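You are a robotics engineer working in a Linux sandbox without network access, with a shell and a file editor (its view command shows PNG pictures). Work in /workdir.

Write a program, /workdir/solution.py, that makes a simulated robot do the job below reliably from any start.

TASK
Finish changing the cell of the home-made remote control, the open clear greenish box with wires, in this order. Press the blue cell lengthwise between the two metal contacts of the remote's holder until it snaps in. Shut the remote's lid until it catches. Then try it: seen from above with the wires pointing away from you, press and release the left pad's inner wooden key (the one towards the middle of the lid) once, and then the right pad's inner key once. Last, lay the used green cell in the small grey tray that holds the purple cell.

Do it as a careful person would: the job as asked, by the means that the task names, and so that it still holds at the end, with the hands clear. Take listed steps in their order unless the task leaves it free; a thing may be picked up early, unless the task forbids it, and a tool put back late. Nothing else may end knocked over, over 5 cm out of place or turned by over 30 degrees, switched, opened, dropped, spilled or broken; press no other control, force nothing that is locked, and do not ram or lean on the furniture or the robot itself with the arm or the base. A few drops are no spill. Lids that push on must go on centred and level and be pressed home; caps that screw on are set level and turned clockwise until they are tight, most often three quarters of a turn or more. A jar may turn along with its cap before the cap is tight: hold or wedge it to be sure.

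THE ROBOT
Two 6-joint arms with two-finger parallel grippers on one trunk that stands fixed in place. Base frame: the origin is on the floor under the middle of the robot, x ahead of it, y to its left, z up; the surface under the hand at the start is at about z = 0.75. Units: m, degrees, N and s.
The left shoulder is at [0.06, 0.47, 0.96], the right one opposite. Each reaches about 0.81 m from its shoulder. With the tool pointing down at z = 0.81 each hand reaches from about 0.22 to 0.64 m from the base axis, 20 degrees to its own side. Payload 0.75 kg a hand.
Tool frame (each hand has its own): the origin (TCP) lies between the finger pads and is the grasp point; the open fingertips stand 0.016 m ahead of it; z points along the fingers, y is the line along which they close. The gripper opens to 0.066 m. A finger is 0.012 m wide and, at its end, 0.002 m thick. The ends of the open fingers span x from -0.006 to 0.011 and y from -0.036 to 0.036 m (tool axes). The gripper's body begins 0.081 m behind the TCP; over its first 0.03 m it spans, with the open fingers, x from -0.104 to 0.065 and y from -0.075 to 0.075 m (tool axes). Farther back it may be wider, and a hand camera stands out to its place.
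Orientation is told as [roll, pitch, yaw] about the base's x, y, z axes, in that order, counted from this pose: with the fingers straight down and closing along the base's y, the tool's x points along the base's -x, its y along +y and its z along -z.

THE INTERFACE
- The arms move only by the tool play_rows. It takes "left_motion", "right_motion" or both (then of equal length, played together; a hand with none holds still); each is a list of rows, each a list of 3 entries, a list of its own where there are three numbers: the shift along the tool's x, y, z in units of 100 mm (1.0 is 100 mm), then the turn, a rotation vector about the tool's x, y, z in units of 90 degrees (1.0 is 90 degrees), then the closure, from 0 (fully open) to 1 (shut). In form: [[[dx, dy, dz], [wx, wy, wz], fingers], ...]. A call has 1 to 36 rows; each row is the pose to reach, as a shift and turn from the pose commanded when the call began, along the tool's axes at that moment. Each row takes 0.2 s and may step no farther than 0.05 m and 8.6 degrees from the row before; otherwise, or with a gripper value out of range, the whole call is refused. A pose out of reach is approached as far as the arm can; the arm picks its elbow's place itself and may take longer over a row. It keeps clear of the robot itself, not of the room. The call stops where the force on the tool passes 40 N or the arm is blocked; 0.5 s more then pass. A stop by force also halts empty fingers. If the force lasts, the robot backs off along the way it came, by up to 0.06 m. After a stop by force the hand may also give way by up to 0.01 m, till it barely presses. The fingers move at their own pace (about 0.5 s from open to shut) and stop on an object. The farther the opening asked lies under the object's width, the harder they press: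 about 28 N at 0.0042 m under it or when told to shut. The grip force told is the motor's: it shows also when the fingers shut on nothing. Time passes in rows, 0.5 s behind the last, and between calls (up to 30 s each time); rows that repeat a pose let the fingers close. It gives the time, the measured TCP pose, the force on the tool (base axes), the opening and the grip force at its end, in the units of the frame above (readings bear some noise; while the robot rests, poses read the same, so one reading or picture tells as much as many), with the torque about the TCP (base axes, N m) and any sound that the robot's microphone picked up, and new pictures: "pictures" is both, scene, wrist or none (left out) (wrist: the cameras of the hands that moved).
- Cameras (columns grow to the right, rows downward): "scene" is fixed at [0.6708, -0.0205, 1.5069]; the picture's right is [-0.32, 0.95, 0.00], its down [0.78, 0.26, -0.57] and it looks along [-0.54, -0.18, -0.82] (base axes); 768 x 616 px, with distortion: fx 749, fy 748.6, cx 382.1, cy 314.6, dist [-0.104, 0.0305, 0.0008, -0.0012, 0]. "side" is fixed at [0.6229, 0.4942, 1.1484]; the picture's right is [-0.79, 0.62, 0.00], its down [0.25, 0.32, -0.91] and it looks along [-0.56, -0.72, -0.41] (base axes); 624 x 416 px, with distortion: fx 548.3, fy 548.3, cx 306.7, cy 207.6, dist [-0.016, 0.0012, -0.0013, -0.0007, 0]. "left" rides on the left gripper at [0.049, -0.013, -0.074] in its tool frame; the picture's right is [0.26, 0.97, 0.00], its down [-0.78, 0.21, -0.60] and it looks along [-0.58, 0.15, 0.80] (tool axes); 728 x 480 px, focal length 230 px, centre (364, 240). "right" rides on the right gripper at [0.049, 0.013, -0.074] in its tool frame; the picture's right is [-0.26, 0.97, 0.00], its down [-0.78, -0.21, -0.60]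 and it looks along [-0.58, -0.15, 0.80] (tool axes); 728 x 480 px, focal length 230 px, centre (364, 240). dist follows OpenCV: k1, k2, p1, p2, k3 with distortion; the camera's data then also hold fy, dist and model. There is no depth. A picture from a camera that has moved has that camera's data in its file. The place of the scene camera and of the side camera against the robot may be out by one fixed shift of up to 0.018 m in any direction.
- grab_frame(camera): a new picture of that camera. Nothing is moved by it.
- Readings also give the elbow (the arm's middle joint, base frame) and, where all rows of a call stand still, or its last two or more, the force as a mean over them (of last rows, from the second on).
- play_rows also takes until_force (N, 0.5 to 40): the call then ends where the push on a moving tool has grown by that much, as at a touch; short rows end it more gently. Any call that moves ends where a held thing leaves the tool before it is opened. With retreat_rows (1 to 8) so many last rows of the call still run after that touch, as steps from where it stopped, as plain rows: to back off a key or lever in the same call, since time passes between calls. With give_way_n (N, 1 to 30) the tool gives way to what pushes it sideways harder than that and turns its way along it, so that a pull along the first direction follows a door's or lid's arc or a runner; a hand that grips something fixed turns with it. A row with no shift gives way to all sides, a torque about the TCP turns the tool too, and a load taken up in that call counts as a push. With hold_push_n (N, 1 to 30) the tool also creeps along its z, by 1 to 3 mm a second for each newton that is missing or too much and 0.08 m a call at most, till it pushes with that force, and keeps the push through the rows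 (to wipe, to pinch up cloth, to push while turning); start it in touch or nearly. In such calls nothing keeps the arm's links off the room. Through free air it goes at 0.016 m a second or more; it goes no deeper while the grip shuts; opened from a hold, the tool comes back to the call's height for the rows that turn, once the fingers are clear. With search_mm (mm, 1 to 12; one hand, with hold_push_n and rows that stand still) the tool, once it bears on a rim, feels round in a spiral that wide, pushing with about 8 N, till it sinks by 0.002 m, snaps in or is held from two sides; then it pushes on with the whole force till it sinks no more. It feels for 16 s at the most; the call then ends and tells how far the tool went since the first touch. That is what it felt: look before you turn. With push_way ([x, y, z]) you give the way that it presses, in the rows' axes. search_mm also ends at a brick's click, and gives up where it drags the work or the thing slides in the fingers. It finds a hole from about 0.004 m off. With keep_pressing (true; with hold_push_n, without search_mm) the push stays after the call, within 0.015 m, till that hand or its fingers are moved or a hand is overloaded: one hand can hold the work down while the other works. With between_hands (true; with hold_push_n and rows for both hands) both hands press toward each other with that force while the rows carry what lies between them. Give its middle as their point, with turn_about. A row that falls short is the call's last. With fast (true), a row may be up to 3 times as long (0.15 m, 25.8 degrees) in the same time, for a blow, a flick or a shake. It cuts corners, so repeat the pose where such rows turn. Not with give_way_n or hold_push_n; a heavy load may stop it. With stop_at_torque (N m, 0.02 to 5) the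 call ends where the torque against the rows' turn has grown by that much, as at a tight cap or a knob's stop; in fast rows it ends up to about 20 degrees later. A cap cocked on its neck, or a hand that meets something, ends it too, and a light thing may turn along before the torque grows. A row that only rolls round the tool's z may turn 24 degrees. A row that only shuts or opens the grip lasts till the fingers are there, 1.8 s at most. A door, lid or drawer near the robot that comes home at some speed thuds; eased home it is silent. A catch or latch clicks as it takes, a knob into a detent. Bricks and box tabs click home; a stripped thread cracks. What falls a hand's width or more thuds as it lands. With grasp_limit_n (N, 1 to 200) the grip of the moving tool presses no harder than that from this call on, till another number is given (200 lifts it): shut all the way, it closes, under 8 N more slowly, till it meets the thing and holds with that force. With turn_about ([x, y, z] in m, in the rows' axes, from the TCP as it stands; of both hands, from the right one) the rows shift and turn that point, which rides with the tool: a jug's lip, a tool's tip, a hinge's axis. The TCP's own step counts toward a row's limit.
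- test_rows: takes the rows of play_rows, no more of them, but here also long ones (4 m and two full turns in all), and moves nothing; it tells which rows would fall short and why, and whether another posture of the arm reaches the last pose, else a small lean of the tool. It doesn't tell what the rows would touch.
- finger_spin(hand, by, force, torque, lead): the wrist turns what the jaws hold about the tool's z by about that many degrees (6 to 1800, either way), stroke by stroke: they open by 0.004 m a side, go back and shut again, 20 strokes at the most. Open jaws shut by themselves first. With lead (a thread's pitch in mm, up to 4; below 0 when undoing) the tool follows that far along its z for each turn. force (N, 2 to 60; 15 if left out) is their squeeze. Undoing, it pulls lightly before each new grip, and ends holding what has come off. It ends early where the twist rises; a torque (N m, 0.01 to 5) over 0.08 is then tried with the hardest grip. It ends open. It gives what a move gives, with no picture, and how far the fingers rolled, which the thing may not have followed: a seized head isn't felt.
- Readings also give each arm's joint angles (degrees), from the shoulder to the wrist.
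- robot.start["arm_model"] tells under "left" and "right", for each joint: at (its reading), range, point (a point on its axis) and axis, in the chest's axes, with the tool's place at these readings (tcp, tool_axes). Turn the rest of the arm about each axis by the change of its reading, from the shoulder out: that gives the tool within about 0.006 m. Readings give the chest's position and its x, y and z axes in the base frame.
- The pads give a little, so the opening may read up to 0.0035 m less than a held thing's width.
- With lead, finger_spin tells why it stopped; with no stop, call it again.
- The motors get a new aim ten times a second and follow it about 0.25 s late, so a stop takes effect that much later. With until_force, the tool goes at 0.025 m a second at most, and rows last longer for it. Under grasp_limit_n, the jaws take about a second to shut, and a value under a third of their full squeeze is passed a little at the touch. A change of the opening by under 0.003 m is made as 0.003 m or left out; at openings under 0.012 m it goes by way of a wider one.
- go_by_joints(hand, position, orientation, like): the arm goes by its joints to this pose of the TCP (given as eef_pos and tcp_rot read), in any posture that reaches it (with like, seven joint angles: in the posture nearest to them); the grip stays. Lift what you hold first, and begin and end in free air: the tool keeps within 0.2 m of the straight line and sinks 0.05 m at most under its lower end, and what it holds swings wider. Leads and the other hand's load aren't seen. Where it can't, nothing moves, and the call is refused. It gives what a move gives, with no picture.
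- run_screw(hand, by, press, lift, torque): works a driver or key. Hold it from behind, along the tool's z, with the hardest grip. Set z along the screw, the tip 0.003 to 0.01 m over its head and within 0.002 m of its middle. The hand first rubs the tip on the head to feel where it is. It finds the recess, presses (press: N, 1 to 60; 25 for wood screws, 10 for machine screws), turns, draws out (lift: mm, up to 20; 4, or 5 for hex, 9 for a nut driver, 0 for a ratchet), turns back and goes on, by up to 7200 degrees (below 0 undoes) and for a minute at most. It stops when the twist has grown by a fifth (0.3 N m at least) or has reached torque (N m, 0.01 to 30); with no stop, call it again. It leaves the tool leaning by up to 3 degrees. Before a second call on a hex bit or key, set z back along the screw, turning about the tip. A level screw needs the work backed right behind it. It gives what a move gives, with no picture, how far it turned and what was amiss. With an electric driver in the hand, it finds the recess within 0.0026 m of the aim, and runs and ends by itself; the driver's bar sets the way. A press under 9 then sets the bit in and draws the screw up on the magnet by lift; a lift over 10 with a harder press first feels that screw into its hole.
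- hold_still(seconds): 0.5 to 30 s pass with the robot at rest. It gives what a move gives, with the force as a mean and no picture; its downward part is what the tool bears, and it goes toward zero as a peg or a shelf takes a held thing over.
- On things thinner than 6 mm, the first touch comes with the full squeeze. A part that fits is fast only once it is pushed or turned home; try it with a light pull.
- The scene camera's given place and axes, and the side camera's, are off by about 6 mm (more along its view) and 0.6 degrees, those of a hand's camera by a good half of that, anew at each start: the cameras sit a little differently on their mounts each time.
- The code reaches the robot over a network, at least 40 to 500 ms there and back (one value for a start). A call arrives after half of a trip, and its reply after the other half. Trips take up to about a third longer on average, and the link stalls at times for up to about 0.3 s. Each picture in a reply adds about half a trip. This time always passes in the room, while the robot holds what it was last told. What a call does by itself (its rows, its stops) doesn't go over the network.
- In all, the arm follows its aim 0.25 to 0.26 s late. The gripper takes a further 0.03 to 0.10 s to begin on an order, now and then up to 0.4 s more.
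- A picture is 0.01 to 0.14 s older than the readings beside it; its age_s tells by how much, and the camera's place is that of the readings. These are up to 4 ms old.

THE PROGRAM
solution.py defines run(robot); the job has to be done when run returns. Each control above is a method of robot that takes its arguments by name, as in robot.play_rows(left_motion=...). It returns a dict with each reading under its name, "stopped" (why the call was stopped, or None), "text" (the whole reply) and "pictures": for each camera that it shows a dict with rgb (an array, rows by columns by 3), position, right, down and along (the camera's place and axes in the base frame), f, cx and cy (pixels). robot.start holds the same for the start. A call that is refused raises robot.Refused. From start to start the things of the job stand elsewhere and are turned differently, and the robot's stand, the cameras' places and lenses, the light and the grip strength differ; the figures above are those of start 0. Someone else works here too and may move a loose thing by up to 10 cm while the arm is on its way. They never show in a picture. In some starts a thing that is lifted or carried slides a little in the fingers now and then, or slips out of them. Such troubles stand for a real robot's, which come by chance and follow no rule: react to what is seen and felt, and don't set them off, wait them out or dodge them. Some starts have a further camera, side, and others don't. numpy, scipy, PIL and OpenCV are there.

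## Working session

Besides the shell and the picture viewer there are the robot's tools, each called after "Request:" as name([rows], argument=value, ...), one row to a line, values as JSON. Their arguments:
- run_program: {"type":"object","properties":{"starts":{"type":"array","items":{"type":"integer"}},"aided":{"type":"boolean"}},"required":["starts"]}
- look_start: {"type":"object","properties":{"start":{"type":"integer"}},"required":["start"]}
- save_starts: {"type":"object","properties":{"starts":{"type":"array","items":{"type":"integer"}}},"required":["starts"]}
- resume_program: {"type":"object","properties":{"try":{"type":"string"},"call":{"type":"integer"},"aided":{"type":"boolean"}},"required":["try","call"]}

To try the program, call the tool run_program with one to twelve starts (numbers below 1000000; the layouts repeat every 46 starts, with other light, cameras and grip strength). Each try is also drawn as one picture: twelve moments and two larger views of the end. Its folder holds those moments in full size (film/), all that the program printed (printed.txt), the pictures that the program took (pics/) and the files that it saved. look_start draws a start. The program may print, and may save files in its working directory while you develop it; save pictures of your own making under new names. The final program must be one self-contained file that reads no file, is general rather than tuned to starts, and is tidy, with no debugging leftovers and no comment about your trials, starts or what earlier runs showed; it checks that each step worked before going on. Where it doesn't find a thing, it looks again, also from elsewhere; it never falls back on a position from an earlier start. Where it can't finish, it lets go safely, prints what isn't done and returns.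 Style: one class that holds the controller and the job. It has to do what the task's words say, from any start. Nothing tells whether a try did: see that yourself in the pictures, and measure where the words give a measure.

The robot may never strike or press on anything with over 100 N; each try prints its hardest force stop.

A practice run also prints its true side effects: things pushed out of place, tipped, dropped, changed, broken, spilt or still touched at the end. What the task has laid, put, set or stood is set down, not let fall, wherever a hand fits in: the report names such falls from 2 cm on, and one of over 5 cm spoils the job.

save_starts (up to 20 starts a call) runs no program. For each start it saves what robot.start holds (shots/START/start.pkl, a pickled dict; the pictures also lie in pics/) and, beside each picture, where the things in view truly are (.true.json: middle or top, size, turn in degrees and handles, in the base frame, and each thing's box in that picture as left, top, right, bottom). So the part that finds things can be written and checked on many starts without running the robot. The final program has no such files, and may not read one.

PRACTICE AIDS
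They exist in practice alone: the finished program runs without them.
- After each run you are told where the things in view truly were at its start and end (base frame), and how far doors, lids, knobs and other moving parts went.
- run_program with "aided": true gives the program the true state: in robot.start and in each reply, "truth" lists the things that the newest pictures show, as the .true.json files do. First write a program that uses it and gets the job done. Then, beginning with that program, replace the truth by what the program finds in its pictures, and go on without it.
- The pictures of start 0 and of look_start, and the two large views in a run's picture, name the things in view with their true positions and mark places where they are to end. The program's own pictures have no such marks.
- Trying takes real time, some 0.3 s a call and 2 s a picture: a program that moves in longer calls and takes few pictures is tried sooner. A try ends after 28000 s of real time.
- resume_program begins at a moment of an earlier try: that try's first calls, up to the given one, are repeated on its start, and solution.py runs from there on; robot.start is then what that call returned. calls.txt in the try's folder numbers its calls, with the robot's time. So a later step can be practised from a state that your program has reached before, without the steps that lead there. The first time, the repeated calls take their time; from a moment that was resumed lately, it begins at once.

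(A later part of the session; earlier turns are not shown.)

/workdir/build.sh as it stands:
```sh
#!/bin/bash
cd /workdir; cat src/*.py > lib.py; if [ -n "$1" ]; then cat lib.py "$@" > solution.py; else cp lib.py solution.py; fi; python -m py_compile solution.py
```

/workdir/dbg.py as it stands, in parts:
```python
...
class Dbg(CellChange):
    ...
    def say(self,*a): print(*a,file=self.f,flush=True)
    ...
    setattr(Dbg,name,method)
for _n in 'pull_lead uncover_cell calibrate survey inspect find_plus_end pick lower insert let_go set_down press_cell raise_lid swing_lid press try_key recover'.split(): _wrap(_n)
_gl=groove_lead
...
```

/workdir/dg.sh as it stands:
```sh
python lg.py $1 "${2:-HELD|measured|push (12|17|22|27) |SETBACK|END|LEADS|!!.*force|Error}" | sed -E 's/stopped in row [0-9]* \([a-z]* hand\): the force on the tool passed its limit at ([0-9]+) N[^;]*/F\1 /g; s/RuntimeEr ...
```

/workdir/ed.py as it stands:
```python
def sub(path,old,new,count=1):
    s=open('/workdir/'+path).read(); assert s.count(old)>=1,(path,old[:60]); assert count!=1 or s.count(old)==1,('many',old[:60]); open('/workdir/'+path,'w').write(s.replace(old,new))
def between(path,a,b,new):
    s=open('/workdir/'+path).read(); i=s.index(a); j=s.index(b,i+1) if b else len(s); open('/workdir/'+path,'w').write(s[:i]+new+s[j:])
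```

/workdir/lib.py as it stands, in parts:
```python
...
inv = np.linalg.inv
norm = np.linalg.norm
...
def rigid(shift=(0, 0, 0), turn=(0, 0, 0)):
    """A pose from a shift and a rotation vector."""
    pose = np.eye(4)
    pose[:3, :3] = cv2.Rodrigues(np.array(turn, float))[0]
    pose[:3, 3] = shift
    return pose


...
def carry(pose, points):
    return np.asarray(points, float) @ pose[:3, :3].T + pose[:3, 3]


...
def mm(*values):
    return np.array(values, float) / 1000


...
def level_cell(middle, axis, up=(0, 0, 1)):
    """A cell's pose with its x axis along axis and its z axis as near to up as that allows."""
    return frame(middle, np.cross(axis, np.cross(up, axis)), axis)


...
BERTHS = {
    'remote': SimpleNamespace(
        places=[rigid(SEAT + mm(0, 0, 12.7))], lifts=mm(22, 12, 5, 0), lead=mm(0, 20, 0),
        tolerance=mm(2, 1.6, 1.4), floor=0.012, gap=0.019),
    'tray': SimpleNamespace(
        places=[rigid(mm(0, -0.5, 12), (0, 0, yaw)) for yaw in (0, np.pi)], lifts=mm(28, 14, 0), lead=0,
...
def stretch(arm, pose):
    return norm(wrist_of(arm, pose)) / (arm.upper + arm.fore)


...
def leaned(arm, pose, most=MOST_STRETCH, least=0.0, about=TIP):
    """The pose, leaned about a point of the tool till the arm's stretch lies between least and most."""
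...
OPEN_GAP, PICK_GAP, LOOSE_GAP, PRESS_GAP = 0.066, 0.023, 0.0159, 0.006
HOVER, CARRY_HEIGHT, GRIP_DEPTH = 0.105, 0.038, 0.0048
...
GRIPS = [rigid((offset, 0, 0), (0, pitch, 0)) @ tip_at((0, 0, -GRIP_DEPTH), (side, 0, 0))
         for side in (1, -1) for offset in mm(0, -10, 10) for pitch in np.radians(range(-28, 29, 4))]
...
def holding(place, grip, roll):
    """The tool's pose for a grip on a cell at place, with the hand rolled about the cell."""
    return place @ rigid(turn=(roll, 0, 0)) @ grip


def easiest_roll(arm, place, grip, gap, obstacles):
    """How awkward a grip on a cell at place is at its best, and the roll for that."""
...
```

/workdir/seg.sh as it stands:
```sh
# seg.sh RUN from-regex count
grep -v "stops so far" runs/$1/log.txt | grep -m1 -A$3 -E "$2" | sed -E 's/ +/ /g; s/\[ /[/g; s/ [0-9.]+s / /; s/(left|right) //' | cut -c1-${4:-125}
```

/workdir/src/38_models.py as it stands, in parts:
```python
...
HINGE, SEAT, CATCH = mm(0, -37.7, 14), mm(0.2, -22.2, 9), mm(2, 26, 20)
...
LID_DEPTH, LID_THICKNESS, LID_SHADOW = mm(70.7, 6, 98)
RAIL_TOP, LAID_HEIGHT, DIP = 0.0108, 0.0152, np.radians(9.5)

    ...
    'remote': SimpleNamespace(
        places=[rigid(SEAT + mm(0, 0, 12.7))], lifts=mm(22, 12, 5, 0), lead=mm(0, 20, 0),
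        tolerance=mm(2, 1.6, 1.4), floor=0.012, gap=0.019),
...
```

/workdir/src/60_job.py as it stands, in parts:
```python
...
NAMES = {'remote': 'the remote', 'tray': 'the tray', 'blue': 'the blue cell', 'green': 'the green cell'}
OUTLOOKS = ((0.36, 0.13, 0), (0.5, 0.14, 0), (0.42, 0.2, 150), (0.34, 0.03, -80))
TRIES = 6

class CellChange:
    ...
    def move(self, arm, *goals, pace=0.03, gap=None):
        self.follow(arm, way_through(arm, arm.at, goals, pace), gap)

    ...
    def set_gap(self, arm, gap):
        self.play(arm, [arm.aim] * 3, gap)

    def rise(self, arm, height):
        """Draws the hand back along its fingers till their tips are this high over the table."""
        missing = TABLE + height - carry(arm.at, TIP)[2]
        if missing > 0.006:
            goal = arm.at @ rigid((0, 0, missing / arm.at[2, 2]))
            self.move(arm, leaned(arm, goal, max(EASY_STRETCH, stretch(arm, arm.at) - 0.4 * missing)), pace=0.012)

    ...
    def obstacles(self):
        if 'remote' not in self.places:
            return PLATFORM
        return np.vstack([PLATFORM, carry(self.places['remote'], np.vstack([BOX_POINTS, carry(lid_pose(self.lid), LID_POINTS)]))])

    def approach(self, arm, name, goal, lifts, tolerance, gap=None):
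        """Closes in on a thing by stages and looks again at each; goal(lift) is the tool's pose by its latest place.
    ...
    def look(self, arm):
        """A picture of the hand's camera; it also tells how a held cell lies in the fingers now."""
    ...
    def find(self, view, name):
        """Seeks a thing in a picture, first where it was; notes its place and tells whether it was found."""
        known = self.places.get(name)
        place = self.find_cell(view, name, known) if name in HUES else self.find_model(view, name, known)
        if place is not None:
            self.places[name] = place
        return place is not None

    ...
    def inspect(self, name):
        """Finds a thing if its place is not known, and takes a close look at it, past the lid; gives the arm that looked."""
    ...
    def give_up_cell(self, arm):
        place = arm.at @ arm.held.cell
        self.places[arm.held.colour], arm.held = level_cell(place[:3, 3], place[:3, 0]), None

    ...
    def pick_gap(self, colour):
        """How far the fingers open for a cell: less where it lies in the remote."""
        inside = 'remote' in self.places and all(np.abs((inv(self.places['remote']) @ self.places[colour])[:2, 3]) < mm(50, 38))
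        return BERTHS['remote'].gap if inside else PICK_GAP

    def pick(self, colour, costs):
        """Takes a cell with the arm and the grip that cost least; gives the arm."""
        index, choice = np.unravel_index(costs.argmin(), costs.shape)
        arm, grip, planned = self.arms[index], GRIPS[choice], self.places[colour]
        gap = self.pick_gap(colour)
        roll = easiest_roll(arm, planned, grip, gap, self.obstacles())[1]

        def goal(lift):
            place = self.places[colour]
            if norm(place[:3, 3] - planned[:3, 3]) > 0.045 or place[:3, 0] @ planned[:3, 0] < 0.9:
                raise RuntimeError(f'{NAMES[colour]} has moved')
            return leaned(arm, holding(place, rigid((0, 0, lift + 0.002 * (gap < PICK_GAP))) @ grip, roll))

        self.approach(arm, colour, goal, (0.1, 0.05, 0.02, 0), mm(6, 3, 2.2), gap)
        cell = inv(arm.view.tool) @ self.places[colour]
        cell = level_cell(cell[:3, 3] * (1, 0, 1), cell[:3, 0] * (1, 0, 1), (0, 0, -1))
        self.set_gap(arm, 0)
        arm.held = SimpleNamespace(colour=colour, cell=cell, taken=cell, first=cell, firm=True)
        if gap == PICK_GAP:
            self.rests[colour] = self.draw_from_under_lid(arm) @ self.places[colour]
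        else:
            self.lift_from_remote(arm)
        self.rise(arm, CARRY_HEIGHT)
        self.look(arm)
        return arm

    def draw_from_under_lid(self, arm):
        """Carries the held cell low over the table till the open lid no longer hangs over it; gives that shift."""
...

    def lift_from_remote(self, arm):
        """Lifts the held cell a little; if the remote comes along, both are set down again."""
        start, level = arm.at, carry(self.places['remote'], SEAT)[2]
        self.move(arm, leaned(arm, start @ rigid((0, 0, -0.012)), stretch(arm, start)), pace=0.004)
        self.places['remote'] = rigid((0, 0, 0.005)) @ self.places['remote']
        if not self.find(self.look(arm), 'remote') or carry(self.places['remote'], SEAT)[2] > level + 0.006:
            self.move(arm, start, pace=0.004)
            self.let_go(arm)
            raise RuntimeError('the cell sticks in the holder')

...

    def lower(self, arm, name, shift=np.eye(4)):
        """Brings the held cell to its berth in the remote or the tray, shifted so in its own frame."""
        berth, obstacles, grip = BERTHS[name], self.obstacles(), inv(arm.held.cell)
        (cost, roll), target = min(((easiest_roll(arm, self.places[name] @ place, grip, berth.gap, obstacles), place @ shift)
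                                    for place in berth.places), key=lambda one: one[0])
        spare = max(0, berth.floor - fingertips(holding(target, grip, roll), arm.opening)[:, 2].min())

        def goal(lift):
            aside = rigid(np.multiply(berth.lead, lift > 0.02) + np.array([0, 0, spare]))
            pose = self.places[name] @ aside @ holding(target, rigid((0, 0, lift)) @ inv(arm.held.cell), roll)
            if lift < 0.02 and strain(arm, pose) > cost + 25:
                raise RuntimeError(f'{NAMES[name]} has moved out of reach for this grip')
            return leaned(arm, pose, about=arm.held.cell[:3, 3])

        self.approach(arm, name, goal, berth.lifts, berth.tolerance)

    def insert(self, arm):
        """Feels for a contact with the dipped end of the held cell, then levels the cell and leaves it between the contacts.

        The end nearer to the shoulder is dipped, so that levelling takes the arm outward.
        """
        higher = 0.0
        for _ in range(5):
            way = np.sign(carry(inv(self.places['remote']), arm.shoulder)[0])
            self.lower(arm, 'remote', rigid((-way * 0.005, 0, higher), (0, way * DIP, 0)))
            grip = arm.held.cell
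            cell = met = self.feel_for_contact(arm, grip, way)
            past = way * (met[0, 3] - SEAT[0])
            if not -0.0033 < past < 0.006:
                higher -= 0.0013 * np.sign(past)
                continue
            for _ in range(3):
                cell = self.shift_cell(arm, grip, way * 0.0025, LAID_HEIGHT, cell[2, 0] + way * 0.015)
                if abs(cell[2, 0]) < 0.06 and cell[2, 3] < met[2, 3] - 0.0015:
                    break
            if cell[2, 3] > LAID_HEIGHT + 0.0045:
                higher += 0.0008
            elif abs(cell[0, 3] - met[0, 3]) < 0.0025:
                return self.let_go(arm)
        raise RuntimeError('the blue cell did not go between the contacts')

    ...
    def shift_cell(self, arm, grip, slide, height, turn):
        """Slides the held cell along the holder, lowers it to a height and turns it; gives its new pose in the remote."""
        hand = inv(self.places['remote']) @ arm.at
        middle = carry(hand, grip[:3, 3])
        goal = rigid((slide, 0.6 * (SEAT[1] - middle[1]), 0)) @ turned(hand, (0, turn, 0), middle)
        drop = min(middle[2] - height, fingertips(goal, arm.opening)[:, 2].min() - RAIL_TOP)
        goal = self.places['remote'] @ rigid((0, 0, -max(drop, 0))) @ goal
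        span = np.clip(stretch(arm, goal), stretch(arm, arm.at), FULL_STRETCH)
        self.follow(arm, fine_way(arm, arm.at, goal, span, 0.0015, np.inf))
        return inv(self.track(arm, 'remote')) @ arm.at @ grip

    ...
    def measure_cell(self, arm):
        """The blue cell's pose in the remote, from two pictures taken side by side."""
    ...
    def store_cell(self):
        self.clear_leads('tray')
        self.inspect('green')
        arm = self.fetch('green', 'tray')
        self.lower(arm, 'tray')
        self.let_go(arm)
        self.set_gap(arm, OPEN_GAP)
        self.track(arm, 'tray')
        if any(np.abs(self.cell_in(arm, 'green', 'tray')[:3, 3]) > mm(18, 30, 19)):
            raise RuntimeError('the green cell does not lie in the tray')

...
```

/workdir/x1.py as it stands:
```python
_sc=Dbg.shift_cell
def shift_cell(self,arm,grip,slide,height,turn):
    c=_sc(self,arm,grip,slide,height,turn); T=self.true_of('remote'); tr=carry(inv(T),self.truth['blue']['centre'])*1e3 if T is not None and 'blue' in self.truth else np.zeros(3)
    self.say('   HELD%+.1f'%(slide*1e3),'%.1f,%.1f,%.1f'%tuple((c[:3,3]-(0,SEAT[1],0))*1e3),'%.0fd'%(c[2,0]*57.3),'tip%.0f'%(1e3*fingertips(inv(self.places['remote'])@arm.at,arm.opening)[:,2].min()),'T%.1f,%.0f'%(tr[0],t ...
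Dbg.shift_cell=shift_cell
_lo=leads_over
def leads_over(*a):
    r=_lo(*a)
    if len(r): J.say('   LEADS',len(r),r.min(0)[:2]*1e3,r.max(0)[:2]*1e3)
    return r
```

View /workdir/v/a.png

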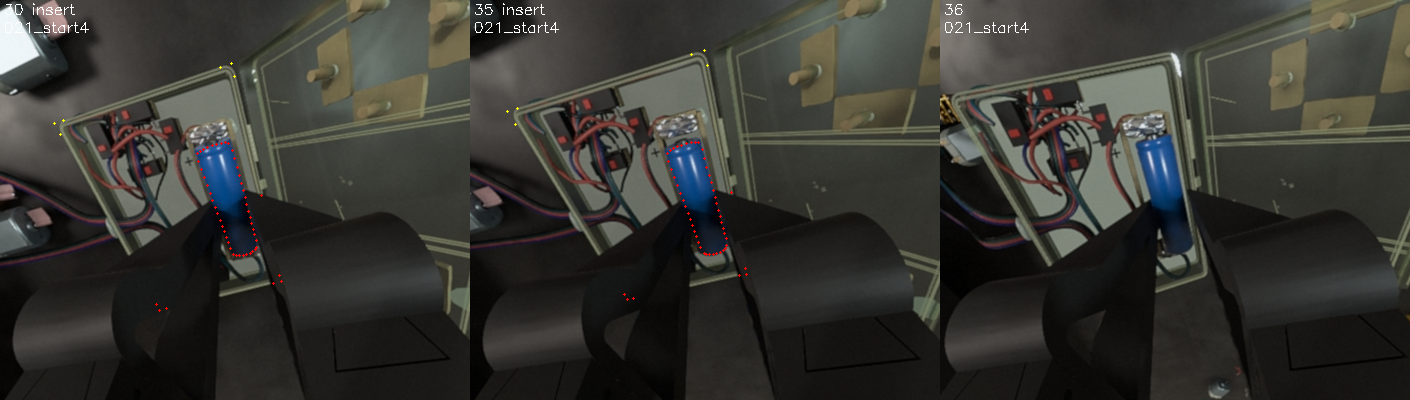

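```bash
cd /workdir; python - <<'E'
from ed import *
sub('src/38_models.py',"places=[rigid(SEAT + mm(0, 0, 12.7))]","places=[rigid(SEAT + mm(0, 0, 12))]")
sub('src/38_models.py',"RAIL_TOP, LAID_HEIGHT, DIP = 0.0108, 0.0152, np.radians(9.5)","TIP_FLOOR, LAID_HEIGHT, DIP = 0.0118, 0.0152, np.radians(13)")
sub('src/60_job.py',"RAIL_TOP","TIP_FLOOR")
between('src/60_job.py',"    def lift_from_remote(","    def lower(",'''    def comes_free(self, arm):
        """Lifts the hand a little out of the remote; if that comes along, it is set down again. Tells whether it stayed."""
        start, place = arm.at, self.places['remote']
        self.move(arm, leaned(arm, start @ rigid((0, 0, -0.013)), stretch(arm, start)), pace=0.004)
        self.places['remote'] = rigid((0, 0, 0.005)) @ place
        if self.find(self.look(arm), 'remote') and carry(inv(place) @ self.places['remote'], SEAT)[2] < SEAT[2] + 0.005:
            return True
        self.places['remote'] = place
        self.move(arm, start, pace=0.004)
        return False

    def leave_in_remote(self, arm):
        """Lets go of the cell. Fingers that jam between the walls round it shut again and try a little higher."""
        self.give_up_cell(arm)
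        for _ in range(5):
            self.set_gap(arm, LOOSE_GAP)
            if self.comes_free(arm):
                break
            self.set_gap(arm, 0)
            self.move(arm, leaned(arm, arm.at @ rigid((0, 0, -0.003)), stretch(arm, arm.at)), pace=0.004)
        self.set_gap(arm, LOOSE_GAP)
        self.rise(arm, 0.05)

    def let_go(self, arm, gap):
        self.give_up_cell(arm)
        self.set_gap(arm, gap)
        self.move(arm, leaned(arm, arm.at @ rigid((0, 0, -0.008)), stretch(arm, arm.at)), pace=0.004)
        self.rise(arm, 0.05)

''')
sub('src/60_job.py',"""        else:
            self.lift_from_remote(arm)
""","""        elif not self.comes_free(arm):
            self.leave_in_remote(arm)
            raise RuntimeError('the cell sticks in the holder')
""")
sub('src/60_job.py',"""            if cell[2, 3] > LAID_HEIGHT + 0.0045:
                higher += 0.0008
            elif abs(cell[0, 3] - met[0, 3]) < 0.0025:
                return self.let_go(arm)
""","""            if cell[2, 3] < LAID_HEIGHT + 0.0045 and abs(cell[0, 3] - met[0, 3]) < 0.0025:
                return self.leave_in_remote(arm)
""")
sub('src/60_job.py',"""        self.lower(arm, 'tray')
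        self.let_go(arm)""","""        self.lower(arm, 'tray')
        self.let_go(arm, LOOSE_GAP)""")
sub('src/60_job.py',"TRIES = 6","TRIES = 9")
sub('dbg.py',"lower insert let_go","lower insert let_go leave_in_remote")
E
cat >> x1.py <<'E'
_cf=Dbg.comes_free
def comes_free(self,arm):
    p=self.places['remote']; r=_cf(self,arm); self.say('   FREE',r,'%.1f'%(1e3*(carry(inv(p)@self.places['remote'],SEAT)[2]-SEAT[2]))); return r
Dbg.comes_free=comes_free
E
sed -i 's/HELD|measured/HELD|FREE|measured/' dg.sh; ./build.sh dbg.py x1.py; ./seg.sh 021_start5 "SETBACK 79.8" 75 130 | grep -vE "move|groove" | cut -c1-120
```

```text
SETBACK 79.8 RuntimeError('the blue cell lies askew on the holder')
recover t=80/61
inspect remote t=82/62
 26 remote [0.84] d[-1.8 3.6 -1.6] tip[16.6 0.2 102.9] lid 121 rc [399 -48] -138
uncover_cell t=84/63
 inspect blue t=84/63
 27 blue [1.0] d[-2.9 2.7 0.2] tip[0.4 18.3 87.6]
find_plus_end t=88/66
 28 blue [1.0] d[2.1 0.4 5.4] tip[-10.7 5.9 84.8]
pick blue t=91/68
 plan total 1.3 here 1.8 side 1.0 off 0 pitch 0 roll 0
 29 blue [0.91] d[2.4 0.4 -17.1] tip[3.9 -1.8 113.4]
 30 blue [0.72, 0.71] d[0.5 -0.5 5. ] tip[3.6 -1. 40.6]
 31 blue [0.78] d[-1. -1. 1.9] tip[-4. 2.1 14.5]
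 32 blue [0.75] d[0.9 0.7 3.8] tip[-3.4 0.8 5.8]
 33 blue [0.63, 0.9] d[1.3 1.9 -2.7] tip[-1.1 0.8 8.3]
 34 blue [1.0] d[-2.1 -0.3 -4.5] tip[-11.1 1.8 100.3]
 35 blue [0.93] d[0.2 -0.8 5.5] tip[3.9 -0.9 36.1]
 36 blue [0.81] d[-0.6 -0.4 2.2] tip[0.3 2. 11.2]
 37 blue [0.84] d[-2.1 -0.8 6.5] tip[-4.8 2.5 -1.3]
 held 38 [0.6, 0.89] 0.0125 [-0.2 -0.2 1.4] -8.5 taken [-0.2 -0.2 1.4] -8.5
 38 remote [0.74] d[5.9 3.6 3.6] tip[0.1 -21.8 13.6] cell[-0.1 -21.6 12.2] [2.4 10.7] true[-0.3 -21.3 14. ] lid 122 rc [
 let_go t=121/97
SETBACK 126.3 RuntimeError('the cell sticks in the holder')
recover t=126/102
inspect remote t=128/103
 39 remote [0.84] d[-3.8 0.3 -8.3] tip[12.9 2.2 102.9] lid 123 rc [401 -44] -138
uncover_cell t=129/104
 inspect blue t=129/104
 40 blue [1.0] d[6.4 -2. -0.9] tip[4.1 9. 89.7]
find_plus_end t=142/110
pick blue t=142/110
 plan total 3.6 here 2.0 side 1.0 off 0 pitch 0 roll -5
 41 blue [0.96] d[-6.4 7.2 -10.6] tip[0.6 29.2 101.5]
 42 blue [0.78] d[3.1 0.7 -1.2] tip[3.9 5.1 45.5]
 43 blue [0.8] d[1.3 -1. 2.8] tip[-0. -0.5 12.6]
 44 blue [0.64, 1.0] d[-0.5 -0.3 9.2] tip[-5.5 -1.4 2.1]
 45 blue [0.89] d[-0.9 0.9 -4.3] tip[-3.8 -0.8 6.6]
 46 blue [0.96] d[0.2 2.2 -8.3] tip[-0.4 17.4 103.4]
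 47 blue [0.74, 0.86] d[1.1 -2.2 6. ] tip[-0. 4.7 36.7]
 48 blue [0.9] d[0.5 1.6 -2.2] tip[1.8 3.1 16.4]
 49 blue [0.53, 1.0] d[0.7 1.1 8.8] tip[-3.9 -0.5 1.6]
 50 blue [0.72, 0.47] d[-0.1 1.2 -4.3] tip[-1.9 -0.4 6.5]
 51 blue [0.78] d[0.1 1. 0. ] tip[-1.9 -0.4 5.7]
SETBACK 178.6 RuntimeError('the hand did not settle at the blue cell')
recover t=179/140
inspect remote t=182/141
 52 remote [0.83] d[3.2 7.7 0.1] tip[24.5 0.3 102.2] lid 124 rc [405 -36] -139
uncover_cell t=183/143
 inspect blue t=183/143
 53 blue [0.96] d[-2.5 -1.6 4.2] tip[-3.2 16.4 78.5]
find_plus_end t=188/145
```

```bash
cd /workdir; python - <<'E'
from ed import *
between('src/60_job.py',"    def pick_gap(","    def draw_from_under_lid(",'''    def pick_gap(self, colour):
        """How far the fingers open for a cell: less where it lies in the remote."""
        inside = colour == 'blue' and all(np.abs((inv(self.places['remote']) @ self.places[colour])[:2, 3]) < mm(50, 38))
        return BERTHS['remote'].gap if inside else PICK_GAP

    def pick(self, colour, costs):
        """Takes a cell with the arm and the grip that cost least; gives the arm.

        For a cell that lies in the remote the hand steers by the remote, which shows better.
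        """
        index, choice = np.unravel_index(costs.argmin(), costs.shape)
        arm, grip, planned, gap = self.arms[index], GRIPS[choice], self.places[colour], self.pick_gap(colour)
        roll = easiest_roll(arm, planned, grip, gap, self.obstacles())[1]
        guide, within = colour, np.eye(4)
        if gap < PICK_GAP:
            guide, within, grip = 'remote', self.measure_cell(self.inspect('remote')), rigid(mm(0, 0, 1.5)) @ grip

        def goal(lift):
            place = self.places[guide] @ within
            if norm(place[:3, 3] - planned[:3, 3]) > 0.045 or place[:3, 0] @ planned[:3, 0] < 0.9:
                raise RuntimeError(f'{NAMES[colour]} has moved')
            return leaned(arm, holding(place, rigid((0, 0, lift)) @ grip, roll))

        self.approach(arm, guide, goal, (0.1, 0.05, 0.02, 0), mm(6, 3, 2.2) if guide == colour else mm(4, 1.5, 1.5), gap)
        cell = inv(arm.view.tool) @ self.places[guide] @ within
        cell = level_cell(cell[:3, 3] * (1, 0, 1), cell[:3, 0] * (1, 0, 1), (0, 0, -1))
        self.set_gap(arm, 0)
        arm.held = SimpleNamespace(colour=colour, cell=cell, taken=cell, first=cell, firm=True)
        if guide == colour:
            self.rests[colour] = self.draw_from_under_lid(arm) @ self.places[colour]
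        elif not self.comes_free(arm):
            self.leave_in_remote(arm)
            raise RuntimeError('the cell sticks in the holder')
        self.rise(arm, CARRY_HEIGHT)
        self.look(arm)
        return arm

''')
E
./build.sh dbg.py x1.py; sed -n '/def measure_cell/,/def press_cell/p' src/60_job.py | head -5; grep -n "cell\[:3, 3\] +=" src/60_job.py
```

```text
    def measure_cell(self, arm):
        """The blue cell's pose in the remote, from two pictures taken side by side."""
        views, side = [], (np.sign(self.places['remote'][:3, 0] @ arm.at[:3, 0]), 0, 0)
        for aside in mm(4, 54):
            pose = self.places['remote'] @ frame(SEAT + (0, aside, 0), (0, 0, -1), side) @ rigid(-IN_SIGHT)
583:        cell[:3, 3] += sight * (SEAT[2] + 0.004 - cell[2, 3]) / sight[2]
```

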